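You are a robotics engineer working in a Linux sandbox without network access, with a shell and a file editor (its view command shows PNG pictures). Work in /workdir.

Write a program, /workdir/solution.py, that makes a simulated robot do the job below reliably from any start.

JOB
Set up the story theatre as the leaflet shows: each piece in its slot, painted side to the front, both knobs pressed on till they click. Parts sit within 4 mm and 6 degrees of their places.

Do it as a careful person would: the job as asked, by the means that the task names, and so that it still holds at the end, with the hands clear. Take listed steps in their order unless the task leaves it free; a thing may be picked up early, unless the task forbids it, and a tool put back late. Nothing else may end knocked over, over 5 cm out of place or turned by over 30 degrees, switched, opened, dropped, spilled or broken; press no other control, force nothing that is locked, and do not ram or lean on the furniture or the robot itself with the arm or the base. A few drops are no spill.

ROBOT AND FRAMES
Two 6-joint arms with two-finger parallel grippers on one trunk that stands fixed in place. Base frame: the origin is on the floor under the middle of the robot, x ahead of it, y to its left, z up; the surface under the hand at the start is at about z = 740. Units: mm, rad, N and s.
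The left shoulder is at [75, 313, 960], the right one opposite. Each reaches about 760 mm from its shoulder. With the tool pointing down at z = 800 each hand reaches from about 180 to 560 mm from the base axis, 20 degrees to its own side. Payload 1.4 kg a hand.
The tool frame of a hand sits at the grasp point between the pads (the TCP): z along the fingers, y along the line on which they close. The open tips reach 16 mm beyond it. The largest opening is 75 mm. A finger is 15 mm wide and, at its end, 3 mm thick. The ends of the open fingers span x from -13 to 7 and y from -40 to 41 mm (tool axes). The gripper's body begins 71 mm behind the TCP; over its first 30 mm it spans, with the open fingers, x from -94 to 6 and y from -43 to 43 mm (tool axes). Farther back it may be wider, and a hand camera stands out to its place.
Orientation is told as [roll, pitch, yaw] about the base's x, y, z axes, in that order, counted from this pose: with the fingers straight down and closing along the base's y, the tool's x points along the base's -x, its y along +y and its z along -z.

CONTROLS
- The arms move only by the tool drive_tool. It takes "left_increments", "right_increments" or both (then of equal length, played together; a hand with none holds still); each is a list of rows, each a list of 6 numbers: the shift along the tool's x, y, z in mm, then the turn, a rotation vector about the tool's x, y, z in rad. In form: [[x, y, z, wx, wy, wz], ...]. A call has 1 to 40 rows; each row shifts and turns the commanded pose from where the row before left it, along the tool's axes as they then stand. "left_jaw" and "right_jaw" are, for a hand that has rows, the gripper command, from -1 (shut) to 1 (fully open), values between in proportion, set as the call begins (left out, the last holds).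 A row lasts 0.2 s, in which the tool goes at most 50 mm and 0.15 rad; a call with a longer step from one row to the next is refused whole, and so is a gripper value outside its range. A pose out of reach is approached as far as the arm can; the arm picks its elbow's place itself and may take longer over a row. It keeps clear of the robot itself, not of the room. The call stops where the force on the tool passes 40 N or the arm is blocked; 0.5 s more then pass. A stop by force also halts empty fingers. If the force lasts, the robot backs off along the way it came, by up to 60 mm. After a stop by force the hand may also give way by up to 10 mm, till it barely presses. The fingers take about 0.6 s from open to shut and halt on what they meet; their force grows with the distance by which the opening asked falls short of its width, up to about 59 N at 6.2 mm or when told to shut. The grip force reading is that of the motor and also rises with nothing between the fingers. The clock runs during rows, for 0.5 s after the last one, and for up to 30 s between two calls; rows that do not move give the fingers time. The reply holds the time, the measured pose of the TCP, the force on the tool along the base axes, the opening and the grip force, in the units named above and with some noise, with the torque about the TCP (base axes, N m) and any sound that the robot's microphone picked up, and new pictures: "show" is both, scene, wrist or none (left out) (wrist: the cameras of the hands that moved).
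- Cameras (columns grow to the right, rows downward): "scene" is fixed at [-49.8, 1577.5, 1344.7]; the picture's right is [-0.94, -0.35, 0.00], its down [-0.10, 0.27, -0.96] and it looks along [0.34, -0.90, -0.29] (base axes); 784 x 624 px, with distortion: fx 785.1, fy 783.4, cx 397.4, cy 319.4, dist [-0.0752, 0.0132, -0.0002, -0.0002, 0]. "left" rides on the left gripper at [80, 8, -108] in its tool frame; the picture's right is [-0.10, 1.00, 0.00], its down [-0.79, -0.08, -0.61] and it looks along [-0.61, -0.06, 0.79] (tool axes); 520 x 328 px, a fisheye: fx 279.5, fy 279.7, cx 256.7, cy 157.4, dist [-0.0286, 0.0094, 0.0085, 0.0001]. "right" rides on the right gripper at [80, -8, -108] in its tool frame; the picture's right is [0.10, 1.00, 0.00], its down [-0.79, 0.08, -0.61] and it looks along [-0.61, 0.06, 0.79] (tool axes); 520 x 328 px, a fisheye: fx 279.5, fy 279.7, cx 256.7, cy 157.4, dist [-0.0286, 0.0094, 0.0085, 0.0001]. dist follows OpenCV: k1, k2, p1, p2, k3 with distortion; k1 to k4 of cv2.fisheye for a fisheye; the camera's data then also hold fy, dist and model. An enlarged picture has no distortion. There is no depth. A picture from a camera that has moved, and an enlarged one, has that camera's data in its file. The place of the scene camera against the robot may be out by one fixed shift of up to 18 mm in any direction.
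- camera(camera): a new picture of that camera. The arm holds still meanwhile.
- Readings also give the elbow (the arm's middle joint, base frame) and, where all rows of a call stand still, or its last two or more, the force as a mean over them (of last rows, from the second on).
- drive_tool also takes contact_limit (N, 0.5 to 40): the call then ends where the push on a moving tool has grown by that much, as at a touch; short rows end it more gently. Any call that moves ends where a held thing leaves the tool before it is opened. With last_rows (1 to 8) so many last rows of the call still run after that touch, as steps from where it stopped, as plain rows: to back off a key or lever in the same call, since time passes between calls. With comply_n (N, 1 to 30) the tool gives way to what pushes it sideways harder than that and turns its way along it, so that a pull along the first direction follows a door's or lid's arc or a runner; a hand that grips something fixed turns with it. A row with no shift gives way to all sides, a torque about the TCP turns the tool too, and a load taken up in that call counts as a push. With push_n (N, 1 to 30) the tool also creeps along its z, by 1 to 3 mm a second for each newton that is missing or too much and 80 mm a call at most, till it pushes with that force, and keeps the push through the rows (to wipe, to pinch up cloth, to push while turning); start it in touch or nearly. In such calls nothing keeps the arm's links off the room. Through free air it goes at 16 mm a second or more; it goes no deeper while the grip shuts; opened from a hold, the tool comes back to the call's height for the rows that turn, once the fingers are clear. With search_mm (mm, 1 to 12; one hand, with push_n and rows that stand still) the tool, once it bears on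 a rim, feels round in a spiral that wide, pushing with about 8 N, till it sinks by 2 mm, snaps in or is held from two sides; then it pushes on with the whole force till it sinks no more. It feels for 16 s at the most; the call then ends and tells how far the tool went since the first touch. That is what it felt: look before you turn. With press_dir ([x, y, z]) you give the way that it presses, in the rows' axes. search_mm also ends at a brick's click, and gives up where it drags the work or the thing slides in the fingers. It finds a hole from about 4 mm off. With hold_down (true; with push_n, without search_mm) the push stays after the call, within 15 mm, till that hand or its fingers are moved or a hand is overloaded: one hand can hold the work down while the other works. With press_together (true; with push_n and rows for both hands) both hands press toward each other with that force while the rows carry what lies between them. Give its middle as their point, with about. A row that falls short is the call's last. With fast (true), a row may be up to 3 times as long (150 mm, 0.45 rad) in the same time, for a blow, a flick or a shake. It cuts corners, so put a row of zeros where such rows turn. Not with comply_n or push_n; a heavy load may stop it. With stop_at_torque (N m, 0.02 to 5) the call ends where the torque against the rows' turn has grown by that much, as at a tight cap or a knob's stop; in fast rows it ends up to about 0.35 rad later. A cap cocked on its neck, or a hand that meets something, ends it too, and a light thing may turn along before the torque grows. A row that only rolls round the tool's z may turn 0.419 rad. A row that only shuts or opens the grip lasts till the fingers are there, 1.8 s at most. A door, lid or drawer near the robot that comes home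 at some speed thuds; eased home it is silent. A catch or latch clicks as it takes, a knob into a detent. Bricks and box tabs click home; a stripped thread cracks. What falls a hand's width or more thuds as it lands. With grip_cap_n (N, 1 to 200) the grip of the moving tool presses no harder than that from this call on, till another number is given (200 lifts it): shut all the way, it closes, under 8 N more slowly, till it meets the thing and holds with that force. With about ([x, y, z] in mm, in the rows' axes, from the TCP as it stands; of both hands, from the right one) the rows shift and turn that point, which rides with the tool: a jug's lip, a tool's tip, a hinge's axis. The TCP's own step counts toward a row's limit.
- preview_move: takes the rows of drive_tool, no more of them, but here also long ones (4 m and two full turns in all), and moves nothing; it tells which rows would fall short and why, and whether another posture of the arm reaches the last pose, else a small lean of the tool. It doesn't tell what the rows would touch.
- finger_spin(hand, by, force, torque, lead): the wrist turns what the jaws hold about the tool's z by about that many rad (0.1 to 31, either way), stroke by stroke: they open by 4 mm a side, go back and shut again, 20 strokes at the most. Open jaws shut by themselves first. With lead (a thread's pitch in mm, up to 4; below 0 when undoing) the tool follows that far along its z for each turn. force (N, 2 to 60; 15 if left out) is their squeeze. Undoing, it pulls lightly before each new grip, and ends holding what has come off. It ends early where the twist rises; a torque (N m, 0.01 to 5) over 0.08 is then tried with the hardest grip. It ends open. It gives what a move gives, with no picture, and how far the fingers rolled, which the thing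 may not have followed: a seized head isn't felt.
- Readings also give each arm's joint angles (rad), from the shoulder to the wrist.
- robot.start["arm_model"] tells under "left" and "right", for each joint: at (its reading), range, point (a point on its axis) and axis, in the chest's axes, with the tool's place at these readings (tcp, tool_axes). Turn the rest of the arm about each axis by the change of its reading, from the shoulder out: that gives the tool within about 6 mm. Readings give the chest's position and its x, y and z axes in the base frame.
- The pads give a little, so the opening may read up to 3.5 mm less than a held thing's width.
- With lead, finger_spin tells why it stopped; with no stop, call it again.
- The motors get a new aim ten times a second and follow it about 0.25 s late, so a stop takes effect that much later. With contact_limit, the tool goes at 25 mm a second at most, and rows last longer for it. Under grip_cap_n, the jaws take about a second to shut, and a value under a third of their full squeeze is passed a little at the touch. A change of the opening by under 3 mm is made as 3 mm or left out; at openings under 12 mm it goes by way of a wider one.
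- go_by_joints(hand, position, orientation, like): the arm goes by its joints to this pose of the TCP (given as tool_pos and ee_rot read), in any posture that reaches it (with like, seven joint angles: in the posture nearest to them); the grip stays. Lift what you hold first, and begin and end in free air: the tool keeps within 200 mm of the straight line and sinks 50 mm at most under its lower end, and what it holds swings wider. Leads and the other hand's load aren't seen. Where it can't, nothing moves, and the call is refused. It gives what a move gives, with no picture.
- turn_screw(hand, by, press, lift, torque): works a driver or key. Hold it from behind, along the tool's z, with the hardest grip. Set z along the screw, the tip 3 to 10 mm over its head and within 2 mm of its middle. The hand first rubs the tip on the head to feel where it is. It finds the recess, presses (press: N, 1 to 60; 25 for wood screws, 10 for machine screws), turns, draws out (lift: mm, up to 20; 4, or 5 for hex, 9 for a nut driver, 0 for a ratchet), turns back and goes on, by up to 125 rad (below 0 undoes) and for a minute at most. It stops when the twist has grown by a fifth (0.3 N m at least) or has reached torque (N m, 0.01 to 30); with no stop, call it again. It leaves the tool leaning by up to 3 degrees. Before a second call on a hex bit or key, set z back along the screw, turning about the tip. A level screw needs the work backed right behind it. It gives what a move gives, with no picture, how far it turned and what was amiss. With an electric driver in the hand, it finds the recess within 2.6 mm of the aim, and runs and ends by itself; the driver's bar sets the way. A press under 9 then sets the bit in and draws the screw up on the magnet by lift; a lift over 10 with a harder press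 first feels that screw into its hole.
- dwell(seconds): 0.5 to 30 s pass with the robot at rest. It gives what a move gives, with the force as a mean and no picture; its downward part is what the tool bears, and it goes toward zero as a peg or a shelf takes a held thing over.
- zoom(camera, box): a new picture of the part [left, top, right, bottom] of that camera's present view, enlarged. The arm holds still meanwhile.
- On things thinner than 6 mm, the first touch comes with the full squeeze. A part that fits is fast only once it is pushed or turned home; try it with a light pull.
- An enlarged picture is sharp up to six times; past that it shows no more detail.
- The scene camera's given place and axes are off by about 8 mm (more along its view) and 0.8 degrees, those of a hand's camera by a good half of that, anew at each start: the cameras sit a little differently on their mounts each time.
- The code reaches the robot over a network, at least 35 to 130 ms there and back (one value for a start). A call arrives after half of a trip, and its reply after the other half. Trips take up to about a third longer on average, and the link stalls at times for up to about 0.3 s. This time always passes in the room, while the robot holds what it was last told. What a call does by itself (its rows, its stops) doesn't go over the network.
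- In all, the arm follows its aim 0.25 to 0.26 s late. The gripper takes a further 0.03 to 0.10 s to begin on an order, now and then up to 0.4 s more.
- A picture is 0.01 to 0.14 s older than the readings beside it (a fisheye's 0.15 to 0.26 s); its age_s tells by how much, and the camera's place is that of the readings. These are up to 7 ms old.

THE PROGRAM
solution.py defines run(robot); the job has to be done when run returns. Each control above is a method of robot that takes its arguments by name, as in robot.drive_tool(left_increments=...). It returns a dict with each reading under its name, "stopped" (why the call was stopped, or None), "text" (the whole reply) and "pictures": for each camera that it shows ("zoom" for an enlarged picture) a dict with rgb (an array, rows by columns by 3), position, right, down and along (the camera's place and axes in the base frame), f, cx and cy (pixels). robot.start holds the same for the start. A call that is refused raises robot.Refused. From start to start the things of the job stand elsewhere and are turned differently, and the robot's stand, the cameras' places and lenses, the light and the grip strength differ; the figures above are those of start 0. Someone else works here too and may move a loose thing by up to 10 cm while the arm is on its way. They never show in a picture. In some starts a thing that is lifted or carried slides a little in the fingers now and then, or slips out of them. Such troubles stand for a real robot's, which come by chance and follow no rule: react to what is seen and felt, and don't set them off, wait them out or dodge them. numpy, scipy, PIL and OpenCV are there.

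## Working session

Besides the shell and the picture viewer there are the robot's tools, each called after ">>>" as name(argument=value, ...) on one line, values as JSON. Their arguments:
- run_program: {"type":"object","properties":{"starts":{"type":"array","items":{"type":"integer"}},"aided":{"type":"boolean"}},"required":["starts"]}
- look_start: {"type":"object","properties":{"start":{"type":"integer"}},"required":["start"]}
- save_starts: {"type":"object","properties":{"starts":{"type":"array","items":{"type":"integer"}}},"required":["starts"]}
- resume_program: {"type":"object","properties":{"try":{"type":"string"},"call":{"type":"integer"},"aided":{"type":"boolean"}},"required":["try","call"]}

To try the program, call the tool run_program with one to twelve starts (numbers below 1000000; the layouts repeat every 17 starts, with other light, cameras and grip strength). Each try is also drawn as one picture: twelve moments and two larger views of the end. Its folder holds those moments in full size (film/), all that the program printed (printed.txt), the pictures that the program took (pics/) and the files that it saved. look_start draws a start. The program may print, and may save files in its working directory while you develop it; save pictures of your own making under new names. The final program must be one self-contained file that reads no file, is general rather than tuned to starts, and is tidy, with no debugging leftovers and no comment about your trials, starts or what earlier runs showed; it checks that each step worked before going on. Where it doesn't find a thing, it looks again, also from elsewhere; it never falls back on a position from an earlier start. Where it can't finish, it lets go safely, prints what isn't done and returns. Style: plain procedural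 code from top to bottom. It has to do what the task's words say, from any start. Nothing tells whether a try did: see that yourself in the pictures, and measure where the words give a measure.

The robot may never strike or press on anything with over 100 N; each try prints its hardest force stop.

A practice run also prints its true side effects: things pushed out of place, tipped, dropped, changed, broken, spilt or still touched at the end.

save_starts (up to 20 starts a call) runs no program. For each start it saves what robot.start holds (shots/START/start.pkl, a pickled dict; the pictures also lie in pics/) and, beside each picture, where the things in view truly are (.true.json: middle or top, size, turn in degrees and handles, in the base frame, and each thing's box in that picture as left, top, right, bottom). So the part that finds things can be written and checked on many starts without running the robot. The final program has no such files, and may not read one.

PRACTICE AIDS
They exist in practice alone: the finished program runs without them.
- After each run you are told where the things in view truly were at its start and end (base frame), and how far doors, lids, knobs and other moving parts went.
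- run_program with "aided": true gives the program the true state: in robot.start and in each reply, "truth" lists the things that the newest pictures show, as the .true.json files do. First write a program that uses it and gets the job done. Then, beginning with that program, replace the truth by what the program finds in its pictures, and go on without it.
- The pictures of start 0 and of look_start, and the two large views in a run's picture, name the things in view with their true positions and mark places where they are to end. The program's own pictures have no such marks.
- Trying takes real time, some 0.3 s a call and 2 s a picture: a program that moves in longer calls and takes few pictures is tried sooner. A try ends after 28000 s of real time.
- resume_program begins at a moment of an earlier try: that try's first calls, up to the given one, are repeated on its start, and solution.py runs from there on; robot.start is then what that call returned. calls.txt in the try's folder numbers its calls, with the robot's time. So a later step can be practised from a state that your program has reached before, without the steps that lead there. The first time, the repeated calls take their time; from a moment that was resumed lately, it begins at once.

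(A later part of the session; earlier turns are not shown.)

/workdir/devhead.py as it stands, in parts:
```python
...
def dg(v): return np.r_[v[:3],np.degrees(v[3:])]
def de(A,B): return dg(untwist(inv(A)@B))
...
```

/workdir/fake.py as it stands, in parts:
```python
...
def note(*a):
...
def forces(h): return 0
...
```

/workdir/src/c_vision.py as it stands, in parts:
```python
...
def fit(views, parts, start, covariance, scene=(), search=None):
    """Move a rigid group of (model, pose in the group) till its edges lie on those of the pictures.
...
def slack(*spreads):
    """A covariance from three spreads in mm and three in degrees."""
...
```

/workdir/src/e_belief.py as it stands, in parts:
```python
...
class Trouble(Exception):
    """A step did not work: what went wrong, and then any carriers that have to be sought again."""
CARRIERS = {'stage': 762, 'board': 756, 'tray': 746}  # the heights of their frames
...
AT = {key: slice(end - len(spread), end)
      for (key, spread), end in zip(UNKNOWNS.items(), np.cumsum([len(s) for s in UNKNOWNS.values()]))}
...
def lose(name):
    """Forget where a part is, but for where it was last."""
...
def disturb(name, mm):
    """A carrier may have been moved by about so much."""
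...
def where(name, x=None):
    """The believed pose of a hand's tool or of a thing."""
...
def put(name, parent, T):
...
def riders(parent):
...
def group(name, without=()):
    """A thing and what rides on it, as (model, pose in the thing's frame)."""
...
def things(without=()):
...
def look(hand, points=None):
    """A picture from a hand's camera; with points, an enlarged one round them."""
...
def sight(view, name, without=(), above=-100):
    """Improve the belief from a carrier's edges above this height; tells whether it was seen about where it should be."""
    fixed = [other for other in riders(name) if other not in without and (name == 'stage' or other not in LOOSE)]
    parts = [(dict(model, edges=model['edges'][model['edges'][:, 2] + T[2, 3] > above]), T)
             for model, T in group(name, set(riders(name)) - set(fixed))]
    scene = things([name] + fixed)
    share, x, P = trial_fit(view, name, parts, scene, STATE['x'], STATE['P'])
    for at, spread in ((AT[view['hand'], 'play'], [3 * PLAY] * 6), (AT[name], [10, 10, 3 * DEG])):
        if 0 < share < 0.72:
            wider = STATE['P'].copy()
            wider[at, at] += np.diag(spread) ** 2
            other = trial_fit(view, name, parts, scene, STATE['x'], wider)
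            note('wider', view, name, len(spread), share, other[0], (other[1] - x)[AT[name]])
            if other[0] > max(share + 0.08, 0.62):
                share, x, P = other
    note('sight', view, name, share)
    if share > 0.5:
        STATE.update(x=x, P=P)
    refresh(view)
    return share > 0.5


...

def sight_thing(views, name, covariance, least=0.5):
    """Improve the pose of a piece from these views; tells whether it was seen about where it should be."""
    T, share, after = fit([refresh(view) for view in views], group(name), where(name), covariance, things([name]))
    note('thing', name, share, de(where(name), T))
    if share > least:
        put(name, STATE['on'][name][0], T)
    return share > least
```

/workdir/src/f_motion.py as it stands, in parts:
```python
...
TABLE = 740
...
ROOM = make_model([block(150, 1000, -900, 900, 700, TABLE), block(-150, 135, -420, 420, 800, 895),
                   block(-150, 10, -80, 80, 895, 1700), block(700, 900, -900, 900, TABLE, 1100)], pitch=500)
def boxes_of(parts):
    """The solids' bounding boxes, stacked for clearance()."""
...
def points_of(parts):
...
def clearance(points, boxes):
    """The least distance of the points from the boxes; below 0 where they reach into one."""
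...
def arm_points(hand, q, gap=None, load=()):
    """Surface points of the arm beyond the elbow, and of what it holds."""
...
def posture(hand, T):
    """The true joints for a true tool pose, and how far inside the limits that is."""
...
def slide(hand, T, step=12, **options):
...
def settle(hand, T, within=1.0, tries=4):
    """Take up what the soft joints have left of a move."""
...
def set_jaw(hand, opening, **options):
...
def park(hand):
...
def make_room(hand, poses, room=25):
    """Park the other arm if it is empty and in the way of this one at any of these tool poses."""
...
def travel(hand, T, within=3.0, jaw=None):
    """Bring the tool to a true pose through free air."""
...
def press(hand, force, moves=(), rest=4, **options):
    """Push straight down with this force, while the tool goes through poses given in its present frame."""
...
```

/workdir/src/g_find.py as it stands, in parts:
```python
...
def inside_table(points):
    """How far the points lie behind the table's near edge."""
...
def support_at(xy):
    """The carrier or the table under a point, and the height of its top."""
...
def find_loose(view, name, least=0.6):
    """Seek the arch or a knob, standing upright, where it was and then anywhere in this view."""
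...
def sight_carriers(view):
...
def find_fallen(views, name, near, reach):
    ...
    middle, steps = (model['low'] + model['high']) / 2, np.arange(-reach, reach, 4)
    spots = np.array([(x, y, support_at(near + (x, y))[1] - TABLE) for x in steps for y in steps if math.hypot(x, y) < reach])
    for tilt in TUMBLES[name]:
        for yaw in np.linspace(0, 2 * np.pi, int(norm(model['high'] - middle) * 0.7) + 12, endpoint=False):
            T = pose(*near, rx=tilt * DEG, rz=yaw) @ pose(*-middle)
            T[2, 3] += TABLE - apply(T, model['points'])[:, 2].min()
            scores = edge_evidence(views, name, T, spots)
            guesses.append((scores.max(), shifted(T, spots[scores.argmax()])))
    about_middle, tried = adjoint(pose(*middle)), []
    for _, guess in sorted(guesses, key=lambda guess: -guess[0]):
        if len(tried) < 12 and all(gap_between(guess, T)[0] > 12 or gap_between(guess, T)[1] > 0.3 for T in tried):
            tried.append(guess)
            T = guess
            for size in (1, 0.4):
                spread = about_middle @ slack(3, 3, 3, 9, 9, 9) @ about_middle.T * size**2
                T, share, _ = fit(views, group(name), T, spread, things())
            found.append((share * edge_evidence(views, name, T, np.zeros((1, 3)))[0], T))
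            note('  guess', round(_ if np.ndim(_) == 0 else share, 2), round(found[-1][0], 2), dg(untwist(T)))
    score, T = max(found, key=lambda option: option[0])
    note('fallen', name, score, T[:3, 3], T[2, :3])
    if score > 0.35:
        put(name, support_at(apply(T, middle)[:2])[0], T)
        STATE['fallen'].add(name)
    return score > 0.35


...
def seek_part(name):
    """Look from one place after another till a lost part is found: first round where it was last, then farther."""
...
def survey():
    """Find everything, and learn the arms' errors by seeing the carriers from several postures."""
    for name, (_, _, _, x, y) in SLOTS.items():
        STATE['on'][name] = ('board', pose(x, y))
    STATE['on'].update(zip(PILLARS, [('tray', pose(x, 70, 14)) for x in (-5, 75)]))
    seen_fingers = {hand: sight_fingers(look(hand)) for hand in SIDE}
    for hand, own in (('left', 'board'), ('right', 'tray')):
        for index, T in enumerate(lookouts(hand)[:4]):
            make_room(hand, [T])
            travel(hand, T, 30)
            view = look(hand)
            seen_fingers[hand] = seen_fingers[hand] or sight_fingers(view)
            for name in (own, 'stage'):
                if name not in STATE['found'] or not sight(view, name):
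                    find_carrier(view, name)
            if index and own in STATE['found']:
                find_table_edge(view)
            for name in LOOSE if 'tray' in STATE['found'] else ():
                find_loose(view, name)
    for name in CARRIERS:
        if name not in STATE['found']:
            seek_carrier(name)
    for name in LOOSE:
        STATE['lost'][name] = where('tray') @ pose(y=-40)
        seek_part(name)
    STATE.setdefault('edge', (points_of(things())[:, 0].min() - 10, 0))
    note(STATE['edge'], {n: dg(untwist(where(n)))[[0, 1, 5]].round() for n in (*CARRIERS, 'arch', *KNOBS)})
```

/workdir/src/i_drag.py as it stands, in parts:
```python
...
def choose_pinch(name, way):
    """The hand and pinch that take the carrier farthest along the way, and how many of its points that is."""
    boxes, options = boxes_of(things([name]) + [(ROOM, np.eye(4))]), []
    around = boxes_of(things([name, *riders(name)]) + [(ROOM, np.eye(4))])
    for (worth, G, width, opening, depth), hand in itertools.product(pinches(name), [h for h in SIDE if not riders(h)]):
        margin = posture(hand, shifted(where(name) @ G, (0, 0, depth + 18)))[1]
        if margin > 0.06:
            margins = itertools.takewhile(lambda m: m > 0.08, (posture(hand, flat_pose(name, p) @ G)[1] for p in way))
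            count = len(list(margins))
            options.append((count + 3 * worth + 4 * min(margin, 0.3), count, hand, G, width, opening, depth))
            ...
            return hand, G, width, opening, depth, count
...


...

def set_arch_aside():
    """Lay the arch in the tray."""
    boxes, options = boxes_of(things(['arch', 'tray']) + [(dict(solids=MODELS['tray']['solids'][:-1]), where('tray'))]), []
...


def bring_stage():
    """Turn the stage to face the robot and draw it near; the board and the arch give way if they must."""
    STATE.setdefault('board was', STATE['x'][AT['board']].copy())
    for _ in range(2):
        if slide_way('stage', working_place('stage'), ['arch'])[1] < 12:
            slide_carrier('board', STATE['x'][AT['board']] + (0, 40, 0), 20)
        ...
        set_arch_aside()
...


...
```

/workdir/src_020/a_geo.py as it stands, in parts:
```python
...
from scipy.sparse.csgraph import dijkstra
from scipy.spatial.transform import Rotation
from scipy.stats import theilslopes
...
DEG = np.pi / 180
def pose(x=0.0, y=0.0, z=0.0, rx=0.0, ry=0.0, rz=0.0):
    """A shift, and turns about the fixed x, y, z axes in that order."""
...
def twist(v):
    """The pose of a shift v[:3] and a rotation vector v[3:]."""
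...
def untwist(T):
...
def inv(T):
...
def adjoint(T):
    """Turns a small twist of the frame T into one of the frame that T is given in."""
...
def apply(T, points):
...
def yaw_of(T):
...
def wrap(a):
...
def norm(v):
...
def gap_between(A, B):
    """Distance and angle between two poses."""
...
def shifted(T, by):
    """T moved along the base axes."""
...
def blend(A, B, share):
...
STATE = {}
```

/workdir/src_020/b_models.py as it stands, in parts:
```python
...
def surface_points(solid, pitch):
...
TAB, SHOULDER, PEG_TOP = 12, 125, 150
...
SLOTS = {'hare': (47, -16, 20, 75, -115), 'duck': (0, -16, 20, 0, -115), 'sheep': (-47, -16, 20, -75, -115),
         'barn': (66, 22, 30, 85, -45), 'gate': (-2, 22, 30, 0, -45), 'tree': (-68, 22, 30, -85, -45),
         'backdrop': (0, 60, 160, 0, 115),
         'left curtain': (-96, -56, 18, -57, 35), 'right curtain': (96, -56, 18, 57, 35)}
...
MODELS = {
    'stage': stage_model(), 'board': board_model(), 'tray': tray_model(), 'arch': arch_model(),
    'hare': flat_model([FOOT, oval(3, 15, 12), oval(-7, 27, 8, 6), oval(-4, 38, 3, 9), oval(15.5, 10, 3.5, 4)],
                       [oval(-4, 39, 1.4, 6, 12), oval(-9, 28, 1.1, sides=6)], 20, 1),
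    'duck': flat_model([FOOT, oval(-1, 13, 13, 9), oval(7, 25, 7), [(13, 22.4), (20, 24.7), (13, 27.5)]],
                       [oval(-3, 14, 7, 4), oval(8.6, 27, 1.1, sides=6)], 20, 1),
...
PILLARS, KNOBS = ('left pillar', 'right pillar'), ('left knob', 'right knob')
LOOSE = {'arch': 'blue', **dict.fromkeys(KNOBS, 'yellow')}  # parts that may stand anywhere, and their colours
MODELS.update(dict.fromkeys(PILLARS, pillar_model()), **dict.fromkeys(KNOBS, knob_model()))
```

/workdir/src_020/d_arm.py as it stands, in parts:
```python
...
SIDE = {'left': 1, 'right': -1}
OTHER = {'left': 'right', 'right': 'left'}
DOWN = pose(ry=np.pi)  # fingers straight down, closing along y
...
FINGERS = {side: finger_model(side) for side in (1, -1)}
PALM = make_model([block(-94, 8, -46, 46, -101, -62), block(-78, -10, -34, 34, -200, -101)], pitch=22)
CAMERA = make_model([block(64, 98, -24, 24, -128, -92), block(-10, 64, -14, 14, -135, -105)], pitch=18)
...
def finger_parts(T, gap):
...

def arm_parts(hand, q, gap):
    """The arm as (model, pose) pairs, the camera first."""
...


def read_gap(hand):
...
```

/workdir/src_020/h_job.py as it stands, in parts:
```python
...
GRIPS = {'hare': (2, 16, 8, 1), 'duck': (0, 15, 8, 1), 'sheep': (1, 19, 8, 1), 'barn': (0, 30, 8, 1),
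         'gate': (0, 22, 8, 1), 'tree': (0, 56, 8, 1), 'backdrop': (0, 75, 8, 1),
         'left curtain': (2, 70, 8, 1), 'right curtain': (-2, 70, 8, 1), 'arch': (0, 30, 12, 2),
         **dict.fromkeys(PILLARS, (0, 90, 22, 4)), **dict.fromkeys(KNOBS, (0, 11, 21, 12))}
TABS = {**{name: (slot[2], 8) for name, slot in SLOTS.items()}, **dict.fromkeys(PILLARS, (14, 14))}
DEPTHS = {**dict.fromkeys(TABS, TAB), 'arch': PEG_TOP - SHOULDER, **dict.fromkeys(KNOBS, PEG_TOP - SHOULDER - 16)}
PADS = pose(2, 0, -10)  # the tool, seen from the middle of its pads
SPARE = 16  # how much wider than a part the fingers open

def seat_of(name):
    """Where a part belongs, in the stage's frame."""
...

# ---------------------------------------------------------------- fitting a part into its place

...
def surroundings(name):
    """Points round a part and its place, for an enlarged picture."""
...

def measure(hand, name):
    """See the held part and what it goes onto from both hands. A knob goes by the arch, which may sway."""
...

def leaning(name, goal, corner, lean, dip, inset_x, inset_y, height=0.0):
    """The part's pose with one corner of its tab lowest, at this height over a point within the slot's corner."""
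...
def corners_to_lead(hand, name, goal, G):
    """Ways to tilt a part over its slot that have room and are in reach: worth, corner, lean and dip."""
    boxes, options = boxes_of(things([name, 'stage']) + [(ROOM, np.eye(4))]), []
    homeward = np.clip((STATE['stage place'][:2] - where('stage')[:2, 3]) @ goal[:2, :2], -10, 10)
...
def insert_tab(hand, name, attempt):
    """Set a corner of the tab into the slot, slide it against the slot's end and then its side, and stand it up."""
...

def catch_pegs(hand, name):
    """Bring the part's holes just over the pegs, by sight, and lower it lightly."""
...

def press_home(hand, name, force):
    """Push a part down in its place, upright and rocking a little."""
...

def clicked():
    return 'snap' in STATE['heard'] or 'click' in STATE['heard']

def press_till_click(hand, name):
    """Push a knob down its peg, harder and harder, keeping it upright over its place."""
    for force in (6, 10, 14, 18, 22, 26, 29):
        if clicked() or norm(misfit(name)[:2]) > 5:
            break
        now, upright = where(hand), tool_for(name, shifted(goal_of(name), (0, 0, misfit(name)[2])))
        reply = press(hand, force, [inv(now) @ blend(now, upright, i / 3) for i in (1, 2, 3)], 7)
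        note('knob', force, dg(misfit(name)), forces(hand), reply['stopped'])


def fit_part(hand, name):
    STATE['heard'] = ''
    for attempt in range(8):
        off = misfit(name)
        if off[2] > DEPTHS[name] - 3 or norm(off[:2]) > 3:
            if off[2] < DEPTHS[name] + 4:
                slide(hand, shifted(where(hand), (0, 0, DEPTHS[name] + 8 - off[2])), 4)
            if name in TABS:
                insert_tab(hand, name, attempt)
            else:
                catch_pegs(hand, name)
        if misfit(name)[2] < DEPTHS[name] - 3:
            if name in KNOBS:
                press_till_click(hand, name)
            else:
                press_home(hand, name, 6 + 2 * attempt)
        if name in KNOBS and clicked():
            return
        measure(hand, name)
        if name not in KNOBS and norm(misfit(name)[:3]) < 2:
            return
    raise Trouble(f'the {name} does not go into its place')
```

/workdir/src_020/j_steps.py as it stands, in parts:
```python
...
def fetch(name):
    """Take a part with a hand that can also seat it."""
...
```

```bash
cd /workdir && python - <<'E'
def sub(f,a,b):
    s=open('src/'+f).read();assert s.count(a)==1,(f,a,s.count(a));open('src/'+f,'w').write(s.replace(a,b))
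s=open('src/h_job.py').read()
a=s.index('def seat_of');b=s.index('# ---------------------------------------------------------------- fitting a part')
s=s[:a].rstrip('\n')+'''
# where else a fallen part can be pinched: x, z, the axis along which the fingers close, and the width
HOLDS = {**{name: [(0, -9, 'x', slot[2]), (0, 0, 'y', 8), (*GRIPS[name][:2], 'y', 8)] for name, slot in SLOTS.items()},
         'backdrop': [(x, z, 'y', 8) for x, z in ((-100, 15), (100, 15), (-90, 115), (90, 115), (0, 115), (0, -4))],
         'arch': [(x, 8, axis, width) for x in (-100, 100) for axis, width in (('z', 16), ('y', 22))],
         **dict.fromkeys(PILLARS, [(0, z, axis, 22) for z in (15, 40, 62) for axis in 'xy'])}
for figure, z, width in (('hare', -2.5, 34), ('duck', -2.5, 34), ('sheep', -2.5, 34), ('barn', 8, 56), ('gate', 8, 44),
                         ('tree', -2.5, 38), ('tree', 20, 12)):
    HOLDS[figure].append((0, z, 'x', width))


def seat_of(name):
    """Where a part belongs, in the stage's frame."""
    if name in SLOTS:
        return pose(*SLOTS[name][:2])
    x = {'left': -122, 'right': 122, 'arch': 0}[name.split()[0]]
    return pose(x, -56, 0 if name in PILLARS else SHOULDER + 16 * (name in KNOBS))


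def peg_tops():
    return [apply(where(pillar), (0, 0, PEG_TOP - 3))[:2] for pillar in PILLARS]


def goal_of(name):
    """Where a part belongs; of its look-alike turns, the one that is nearest to how it is now."""
    goal, step = where('stage') @ seat_of(name), 2 * np.pi / GRIPS[name][3]
    if name == 'arch':
        left, right = peg_tops()
        goal = pose(*(left + right) / 2, goal[2, 3], rz=math.atan2(*(right - left)[::-1]))
    return goal @ pose(rz=step * round(yaw_of(inv(goal) @ where(name)) / step))


def misfit(name):
    return untwist(inv(goal_of(name)) @ where(name))


def end_heights(name):
    """How far both ends of a part are above their places."""
    half = {'arch': 122, 'backdrop': 80}.get(name, 0)
    return apply(inv(goal_of(name)) @ where(name), [(-half, 0, 0), (half, 0, 0)])[:, 2]


def sunk(name, left):
    """Whether a part is in its slot or on its pegs, with less than this left to go."""
    off = misfit(name)
    return end_heights(name).max() < left and off[2] > -6 and norm(off[:2]) < 10 and norm(off[3:]) < 0.3


def engaged(name):
    return sunk(name, DEPTHS[name] - 3)


def seated(name):
    return name in STATE['clicked'] if name in KNOBS else sunk(name, 3)


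def backed_off(name, G):
    """The tool pose, in the part's frame, where the fingers are just clear of the part."""
    points = apply(inv(G), MODELS[name]['points'])
    between = points[(points[:, 0] < 20) & (points[:, 0] > points[:, 2] - 45)]
    return G @ pose(z=between[:, 2].min() - 26)


def fixed_boxes(*without):
    return boxes_of(things(without) + [(ROOM, np.eye(4))])


def pose_worth(hand, name, T, G, boxes, width=None):
    """How well the hand reaches the part at T with grasp G; below 0 if it doesn't."""
    q, margin = posture(hand, T @ G)
    if margin > 0.06:
        margin = min([margin] + [posture(hand, P)[1] + 0.03 for P in (shifted(T @ G, (0, 0, 35)), T @ backed_off(name, G))])
    if margin < 0.06:
        return -1
    width = width or GRIPS[name][2]
    closing = points_of([part for spare in (0, SPARE / 2) for part in finger_parts(T @ G, width + spare)])
    room = clearance(np.r_[arm_points(hand, q, width + SPARE), closing], boxes)
    return min(margin, 0.35) + min(room, 8) / 80 if room > 2.5 else -1


def seating_worth(hand, name, T, G, boxes):
    """As pose_worth, but the part must also have room to be tilted into its slot."""
    worth = pose_worth(hand, name, T, G, boxes)
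    return min(worth, max(corners_to_lead(hand, name, T, G), default=[-1])[0]) if worth > 0 and name in TABS else worth


def top_grasps(hand, name, goal, rate, tilts=range(-48, 25, 6)):
    """The grasps from above by which this hand brings a part to a goal, or to a look-alike turn of it."""
    x, z, width, turns = GRIPS[name]
    boxes, own, random = fixed_boxes(name), boxes_of(group(name)), np.random.default_rng(STATE['troubles'])
    angles, ups = np.arange(max(turns, 2)) * 2 * np.pi / max(turns, 2), (0, 12, 24) if z > 50 else (0, 3)
    for tilt, up, aside in itertools.product(tilts, ups, (0, -30, -55, -80, 30, 55, 80) if name == 'backdrop' else (0,)):
        grasps = {angle: pose(x + aside, 0, z + up, ry=tilt * DEG, rz=angle) @ DOWN @ PADS for angle in angles}
        ends = {angle: rate(hand, name, goal, G, boxes) for angle, G in grasps.items()
                if clearance(points_of([(PALM, G), (CAMERA, G)]), own) > 8}
        for angle in ends:
            last, turn = max((worth - 0.01 * abs(wrap(other - angle)), other - angle) for other, worth in ends.items()
                             if other == angle or turns > 1)
            if last > 0:
                worth = last - abs(tilt + 12) / 250 - 0.1 * up / ups[-1] - abs(aside) / 500
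                yield dict(hand=hand, G=grasps[angle], width=width, goal=goal @ pose(rz=turn), last=last,
                           worth=worth + 0.04 * STATE['troubles'] * random.random(), tilt=tilt, up=up + aside / 100)


def seating_grasps(name, hands=SIDE):
    return [grasp for hand in hands for grasp in top_grasps(hand, name, where('stage') @ seat_of(name), seating_worth)]


def choose_grasp(name, grasps):
    """Of these grasps the best one for the part as it stands now, or None."""
    boxes = fixed_boxes(name)
    grasps = [dict(grasp, first=pose_worth(grasp['hand'], name, where(name), grasp['G'], boxes)) for grasp in grasps]
    best = max((grasp for grasp in grasps if grasp['first'] > 0), key=lambda grasp: grasp['worth'] + 0.5 * grasp['first'],
               default=None)
    if best: note('grasp', best['hand'], name, [round(best.get(k, 0), 2) for k in ('worth', 'tilt', 'up', 'first', 'last')])
    return best


def stray_grasps(name):
    """Ways to pick a part up just as it lies, the best first."""
    boxes, own, T, options = fixed_boxes(name), boxes_of(group(name)), where(name), []
    frames, random = {'x': pose(rz=np.pi / 2), 'y': np.eye(4), 'z': pose(rx=np.pi / 2)}, np.random.default_rng(STATE['troubles'])
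    for (x, z, axis, width), turn, flip in itertools.product(HOLDS[name], range(0, 360, 15), (0, np.pi)):
        tips = pose(x, 0, z) @ frames[axis] @ pose(ry=turn * DEG) @ pose(rz=flip)
        slant = math.acos(np.clip(-(T @ tips)[2, 2], -1, 1))
        for hand in SIDE if slant < 65 * DEG else ():
            for depth in (8, 5, 2.5, 1):
                G = tips @ pose(z=depth - 16)
                worth = pose_worth(hand, name, shifted(T, (0, 0, 1.5)), G, boxes, width)
                if worth > 0 and clearance(finger_skin(G, width + 3), own) > 1 and \\
                        clearance(points_of([(PALM, G), (CAMERA, G)]), own) > 8:
                    worth += min(depth, 4) / 20 - slant / 4 + 0.05 * STATE['troubles'] * random.random()
                    options.append(dict(hand=hand, G=G, width=width, worth=worth))
                    break
    return sorted(options, key=lambda grasp: -grasp['worth'])


def check_part(hand, name):
    """Look whether a part is still where it was; if not, give up this approach."""
    parent, view = STATE['on'][name][0], look(hand)
    if parent == 'table':
        sight_carriers(view)
    elif parent in CARRIERS and not sight(view, parent):
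        raise Trouble(f'the {parent} is not where it had been', parent)
    before = where(name)
    if name in STATE['fallen'] or parent in (*SIDE, 'stage'):
        seen = any(sight_thing([view], name, spread_about_middle(name, size, size, size, 2, 2, 2), 0.5) for size in (1.5, 5))
    elif name in LOOSE:
        seen = find_loose(view, name, 0.5)
    else:
        seen = sight_thing([view], name, slack(0.5, 0.3, 0.3, 0.3, 0.3, 0.5), 0.4)
    if not seen:
        if parent not in SIDE:
            lose(name)
        raise Trouble(f'the {name} is not where it had been')
    step = 2 * np.pi / GRIPS[name][3]
    put(name, STATE['on'][name][0], where(name) @ pose(rz=step * round(yaw_of(inv(where(name)) @ before) / step)))
    if gap_between(before, where(name))[0] > 7:
        raise Trouble(f'the {name} has moved')


def grip(name, grasp):
    """Close a hand on a part."""
    hand, G, width, near = grasp['hand'], grasp['G'], grasp['width'], backed_off(name, grasp['G'])
    make_room(hand, [where(name) @ G, where(name) @ near])
    travel(hand, where(name) @ near, 6, width + SPARE)
    check_part(hand, name)
    settle(hand, where(name) @ near, 3, 2)
    try:
        if slide(hand, where(name) @ G @ pose(z=-3), 8)['stopped']:
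            raise Trouble(f'the fingers met something on the way to the {name}')
        back = where(name) @ near
        check_part(hand, name)
        settle(hand, where(name) @ G, 1.6, 3)
        note('at grasp', de(where(name) @ G, where(hand)))
        set_jaw(hand, 0)
        note('shut', read_gap(hand), de(where(name) @ G, where(hand)))
        if not width - 4 < read_gap(hand) < width + 3:
            set_jaw(hand, width + SPARE)
            raise Trouble(f'the grip on the {name} is wrong')
    except Trouble:
        slide(hand, where(hand) @ inv(G) @ near)
        raise
    off = untwist(inv(where(name) @ G) @ where(hand))
    put(name, hand, where(hand) @ inv(G @ twist(off * (1, 0, 1, 0, 1, 0))))
    STATE['width'][hand] = width
    STATE['fallen'].discard(name)


def take(name, grasp):
    """Grip a part and lift it, unless it only has to be pressed home."""
    parent, hand = STATE['on'][name][0], grasp['hand']
    stays = parent == 'stage' and engaged(name)
    grip(name, grasp)
    if parent in CARRIERS:
        disturb(parent, 1)
    if not stays:
        slide(hand, shifted(where(hand), (0, 0, 30)), 3)
        note('lifted', forces(hand), read_gap(hand), STATE['reply']['stopped'])


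def release(hand, name):
    """Open the fingers and draw them back."""
    G = inv(where(name)) @ where(hand)
    set_jaw(hand, STATE['width'][hand] + SPARE - 2)
    note('opened', de(where(name) @ G, where(hand)))
    settle(hand, where(name) @ G, 3, 1)
    slide(hand, where(name) @ backed_off(name, G), 6)


def let_go(hand, name, parent):
    put(name, parent, where(name))
    release(hand, name)
    if parent in CARRIERS:
        disturb(parent, 1)


def tool_for(name, T):
    """The tool pose that brings the held part to T."""
    return T @ inv(STATE['on'][name][1])


def sight_held(views, name):
    """See how a part sits between the fingers, in which it may have slid and turned."""
    about_pads, turns = adjoint(inv(STATE['on'][name][1]) @ inv(PADS)), 0.1 if name in KNOBS else 1
    for size, least in ((0.7, 0.65), (2, 0.5), (6, 0.5), (12, 0.5))[name not in KNOBS:]:
        spread = slack(size, 0.4, size, 0.8 * turns, 1.5 * size * turns, 0.8 * turns)
        if sight_thing(views, name, about_pads @ spread @ about_pads.T, least):
            return
    raise Trouble(f'the {name} is not seen in the fingers')


def free_spots(name, parents):
    """Poses in which a part can stand on the tray or the table, the roomiest and nearest first."""
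    points, spots = MODELS[name]['points'], []
    for parent in parents:
        fittings = [(dict(solids=MODELS[parent]['solids'][:-1]), where(parent))] if parent == 'tray' else []
        boxes = boxes_of(things([name, parent]) + fittings)
        grid = [range(-120, 121, 10)] * 2 if parent == 'tray' else [range(240, 561, 40), range(-520, 521, 40)]
        for x, y, yaw in itertools.product(*grid, range(0, 180, 15) if name == 'arch' else (0,)):
            T = where(parent) @ pose(x, y, TABLE * (parent == 'table') - points[:, 2].min(), rz=yaw * DEG)
            room = min(clearance(apply(T, points), boxes), inside_table(apply(T, points)).min() - 10, 30)
            if room > 6:
                spots.append((room - gap_between(T, where(name))[0] / 50, T))
    chosen = []
    for _, T in sorted(spots, key=lambda spot: -spot[0]):
        if len(chosen) < 25 and all(gap_between(T, other)[0] > 35 for other in chosen):
            chosen.append(T)
    return chosen


def set_down(hand, name, T):
    """Stand the held part on the table or on a carrier."""
    parent, height = support_at(T[:2, 3])
    make_room(hand, [tool_for(name, T)])
    travel(hand, tool_for(name, shifted(T, (0, 0, 30))), 5)
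    sight_carriers(look(hand))
    slide(hand, tool_for(name, shifted(T, (0, 0, 4))), 5)
    press(hand, 2, rest=10)
    let_go(hand, name, parent)
    put(name, parent, pose(*where(name)[:2, 3], height, rz=yaw_of(where(name))))


def move_to_spot(name, spots):
    """Stand the arch or a knob on the first of these spots that a hand can bring it to.

    A knob that lies on its side is set down leaning, and rights itself."""
    lying = name in KNOBS and where(name)[2, 2] < 0.8
    for T in spots:
        goal, tilts = (shifted(pose(z=4, ry=24 * DEG), T[:3, 3]), range(-72, 73, 6)) if lying else (T, range(-48, 25, 6))
        grasp = choose_grasp(name, [grasp for hand in SIDE for grasp in top_grasps(hand, name, goal, pose_worth, tilts)])
        if grasp:
            take(name, grasp)
            set_down(grasp['hand'], name, grasp['goal'])
            return check_part(grasp['hand'], name)
    raise Trouble(f'the {name} cannot be set down anywhere')


def meeting_place(giver, name, held, width, grasps):
    """A pose in the air where the other hand can take a held part by one of these grasps, and that grasp; or None."""
    taker, random, boxes = OTHER[giver], np.random.default_rng(STATE['troubles']), fixed_boxes(name)
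    fingers = KDTree(np.r_[finger_skin(held, width), finger_skin(held, width + SPARE)])
    grasps = [grasp for grasp in sorted(grasps, key=lambda grasp: -grasp['worth']) if grasp['hand'] == taker and all(
        fingers.query(finger_skin(grasp['G'], grasp['width'] + spare))[0].min() > 5 for spare in (0, SPARE))][:12]
    poses = [twist(np.r_[random.uniform((300, -130, 960), (460, 130, 1060)), turn])
             for turn in Rotation.random(3000 if grasps else 1, random).as_rotvec()]
    poses = [(margin, T) for margin, T in ((posture(giver, T @ held)[1], T) for T in poses) if margin > 0.2]
    options = [(min(margin, posture(taker, T @ grasp['G'])[1], 0.4) + 0.5 * grasp['worth'], T, grasp)
               for (margin, T), grasp in itertools.product(poses, grasps)]
    for _, T, grasp in sorted(options, key=lambda option: -option[0])[:150]:
        giving = [posture(giver, T @ G) for G in (held, backed_off(name, held))]
        taking = [posture(taker, T @ G) for G in (grasp['G'], backed_off(name, grasp['G']))]
        if min(margin for _, margin in giving + taking) > 0.15:
            arms = [arm_parts(giver, giving[0][0], width + SPARE), arm_parts(taker, taking[0][0], grasp['width'] + SPARE)]
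            points = [points_of(arm[:4] + arm[5:]) for arm in arms]
            apart = min(clearance(own, boxes_of(other[:2] + other[4:])) for own, other in zip(points, arms[::-1]))
            if apart > 12 and clearance(np.r_[(*points, apply(T, MODELS[name]['points']))], boxes) > 30:
                return T, grasp
    return None


def hand_over(name):
    """Pass a part to the other hand, which takes it by a grasp that seats it."""
    giver = STATE['on'][name][0]
    sight_held([look(giver)], name)
    meeting = meeting_place(giver, name, inv(STATE['on'][name][1]), STATE['width'][giver], seating_grasps(name, [OTHER[giver]]))
    if not meeting:
        raise Trouble(f'the {name} cannot be handed over')
    T, grasp = meeting
    note('meeting', dg(untwist(T)), grasp['tilt'], grasp['up'], grasp['last'])
    make_room(giver, [tool_for(name, T)], 40)
    travel(giver, tool_for(name, T), 10)
    grip(name, grasp)
    release(giver, name)
    park(giver)


'''+s[b:]
s=s.replace('        back = where(name) @ near\n','')
a=s.index('def measure');b=s.index('def leaning')
s=s[:a]+'''def stage_views(hand, name):
    """Pictures of a part and its place from both hands. A knob goes by the arch, which sways with the pillars."""
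    views, level = [look(hand), look(OTHER[hand], surroundings(name))], -100
    if name in KNOBS:
        level = SHOULDER + 0.5
        disturb('stage', 2)
    views = [view for view in views if sight(view, 'stage', [name], level)]
    if not views:
        raise Trouble('the stage is not where it had been', 'stage')
    return views


def measure(hand, name):
    """See the held part and what it goes onto."""
    views = stage_views(hand, name)
    for pillar in PILLARS if name == 'arch' else ():
        sight_thing(views, pillar, slack(0.15, 0.15, 0.1, 0.7, 0.7, 1))
    sight_held(views, name)
    note('measured', name, dg(misfit(name)), norm(np.subtract(*peg_tops())) if name == 'arch' else '')


'''+s[b:]
a=s.index('def catch_pegs');b=s.index('def press_home')
s=s[:a]+'''def catch_peg(hand, name, attempt):
    """Bring a hole just over its peg, by sight, and lower it lightly. The arch goes on one end after the other."""
    caught = end_heights(name) < DEPTHS[name] - 3
    lead = (1 if caught[0] else -1) if caught.any() else (-1, 1)[attempt // 2 % 2]

    def over(height):
        goal = goal_of(name)
        if name == 'arch':
            rise = -7 - height if caught.any() else 7
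            goal = goal @ pose(lead * norm(np.subtract(*peg_tops())) / 2, ry=lead * rise / 244) @ pose(-lead * 122)
        return tool_for(name, shifted(goal, (0, 0, DEPTHS[name] + height)))

    slide(hand, over(5), 4)
    measure(hand, name)
    slide(hand, over(2), 2)
    settle(hand, over(1.5), 0.7, 5)
    note('over', lead, caught, de(over(1.5), where(hand)))
    for _ in range(3):
        height = misfit(name)[2]
        reply = press(hand, 1.5, rest=8)
        note(' peck', dg(misfit(name)), forces(hand), reply['stopped'])
        if height - 0.5 < misfit(name)[2] < DEPTHS[name] + 4:
            break
    disturb('stage', 1)


'''+s[b:]
a=s.index('def clicked')
s=s[:a]+'''def press_till_click(hand, name):
    """Push a knob down its peg, harder and harder, keeping it upright over its place."""
    for force in (6, 10, 14, 18, 22, 26, 29):
        if seated(name) or norm(misfit(name)[:2]) > 12:
            break
        now, upright = where(hand), tool_for(name, shifted(goal_of(name), (0, 0, misfit(name)[2])))
        STATE['heard'] = ''
        reply = press(hand, force, [inv(now) @ blend(now, upright, i / 3) for i in (1, 2, 3)], 7)
        note('knob', force, dg(misfit(name)), forces(hand), reply['stopped'])
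        if 'snap' in STATE['heard'] or 'click' in STATE['heard']:
            STATE['clicked'].add(name)


def fit_part(hand, name):
    """Get the held part into its place and press it home; one that sticks half way is left to settle."""
    presses = 0
    for attempt in range(10):
        if name in TABS and not engaged(name):
            if misfit(name)[2] < TAB + 4:
                slide(hand, shifted(where(hand), (0, 0, TAB + 8 - misfit(name)[2])), 4)
            insert_tab(hand, name, attempt)
        if engaged(name):
            presses += 1
            if name in KNOBS:
                press_till_click(hand, name)
            else:
                press_home(hand, name, 3 + 3 * presses)
        elif name not in TABS:
            catch_peg(hand, name, attempt)
        if name in STATE['clicked']:
            return
        measure(hand, name)
        if seated(name) or presses > 2 and engaged(name):
            return
    raise Trouble(f'the {name} does not go into its place')
'''
s=s.replace("boxes, options = boxes_of(things([name, 'stage']) + [(ROOM, np.eye(4))]), []","boxes, options = fixed_boxes(name, 'stage'), []")
open('src/h_job.py','w').write(s)

sub('a_geo.py','from scipy.spatial.transform','from scipy.spatial import KDTree\nfrom scipy.spatial.transform')
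sub('d_arm.py','''PALM = make''','''SKIN = np.concatenate([surface_points(solid, 3) for solid in FINGERS[1]['solids'][:2]])
PALM = make''')
sub('d_arm.py','''def arm_parts''','''def finger_skin(T, gap):
    """Close-set points on the front halves of both fingers."""
    return apply(T, np.concatenate([(SKIN + (0, gap / 2, 0)) * (1, side, 1) for side in (1, -1)]))


def arm_parts''')
sub('e_belief.py',"if other not in without and (name == 'stage' or other not in LOOSE)]","if other not in (*without, *STATE['fallen']) and\n             (name == 'stage' or other not in LOOSE)]")
sub('e_belief.py','''def sight_thing(''','''def spread_about_middle(name, *spreads):
    about = adjoint(pose(*(MODELS[name]['low'] + MODELS[name]['high']) / 2))
    return about @ slack(*spreads) @ about.T


def sight_thing(''')
sub('g_find.py','''    about_middle, tried = adjoint(pose(*middle)), []
''','''    guesses += [(1, where(carrier) @ local) for carrier, local in [('stage', seat_of(name)), *[HOMES.get(name)] * (name in HOMES)]]
    tried = []
''')
sub('g_find.py','''                spread = about_middle @ slack(3, 3, 3, 9, 9, 9) @ about_middle.T * size**2
                T, share, _ = fit(views, group(name), T, spread, things())''','''                T, share, _ = fit(views, group(name), T, spread_about_middle(name, 3, 3, 3, 9, 9, 9) * size**2, things())''')
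sub('g_find.py',"round(_ if np.ndim(_) == 0 else share, 2)","round(share, 2)")
sub('g_find.py','''    for name, (_, _, _, x, y) in SLOTS.items():
        STATE['on'][name] = ('board', pose(x, y))
    STATE['on'].update(zip(PILLARS, [('tray', pose(x, 70, 14)) for x in (-5, 75)]))
''','''    STATE['on'].update(HOMES)
''')
sub('b_models.py','''MODELS.update(''','''HOMES = {**{name: ('board', pose(*slot[3:])) for name, slot in SLOTS.items()},
         **{name: ('tray', pose(x, 70, 14)) for name, x in zip(PILLARS, (-5, 75))}}
MODELS.update(''')
s=open('src/i_drag.py').read()
a=s.index('def set_arch_aside');b=s.index('def bring_stage')
s=s[:a]+s[b:]
s=s.replace('''        set_arch_aside()
''','''        if STATE['on']['arch'][0] not in SIDE and where('arch')[2, 2] < 0.8:
            fetch('arch')
        move_to_spot('arch', free_spots('arch', ['tray']))
''')
s=s.replace('''    STATE.setdefault('board was', STATE['x'][AT['board']].copy())
''','''    STATE.setdefault('board was', STATE['x'][AT['board']].copy())
    seek_part('arch')
''')
s=s.replace("boxes, options = boxes_of(things([name]) + [(ROOM, np.eye(4))]), []\n    around = boxes_of(things([name, *riders(name)]) + [(ROOM, np.eye(4))])","boxes, around, options = fixed_boxes(name), fixed_boxes(name, *riders(name)), []")
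open('src/i_drag.py','w').write(s)
E
grep -n "lost\|def bring_stage" -A0 src/*.py | head -20
```

```text
src/e_belief.py:22:                 lost={}, fallen=set(), clicked=set(), width={}, heard='', troubles=0)
--
src/e_belief.py:49:    STATE['lost'][name] = where(name)
--
src/g_find.py:275:    """Look from one place after another till a lost part is found: first round where it was last, then farther."""
--
src/g_find.py:278:    near, close, wide = STATE['lost'][name][:2, 3], [], []
--
src/g_find.py:315:        STATE['lost'][name] = where('tray') @ pose(y=-40)
--
src/i_drag.py:172:def bring_stage():
--
src/j_steps.py:57:def recover(lost):
src/j_steps.py:58:    """After trouble: lift what a hand holds clear of its place, and seek the carriers that were lost from sight."""
--
src/j_steps.py:64:    for name in lost:
--
src/j_steps.py:71:    lost = ()
--
src/j_steps.py:74:            recover(lost)
```

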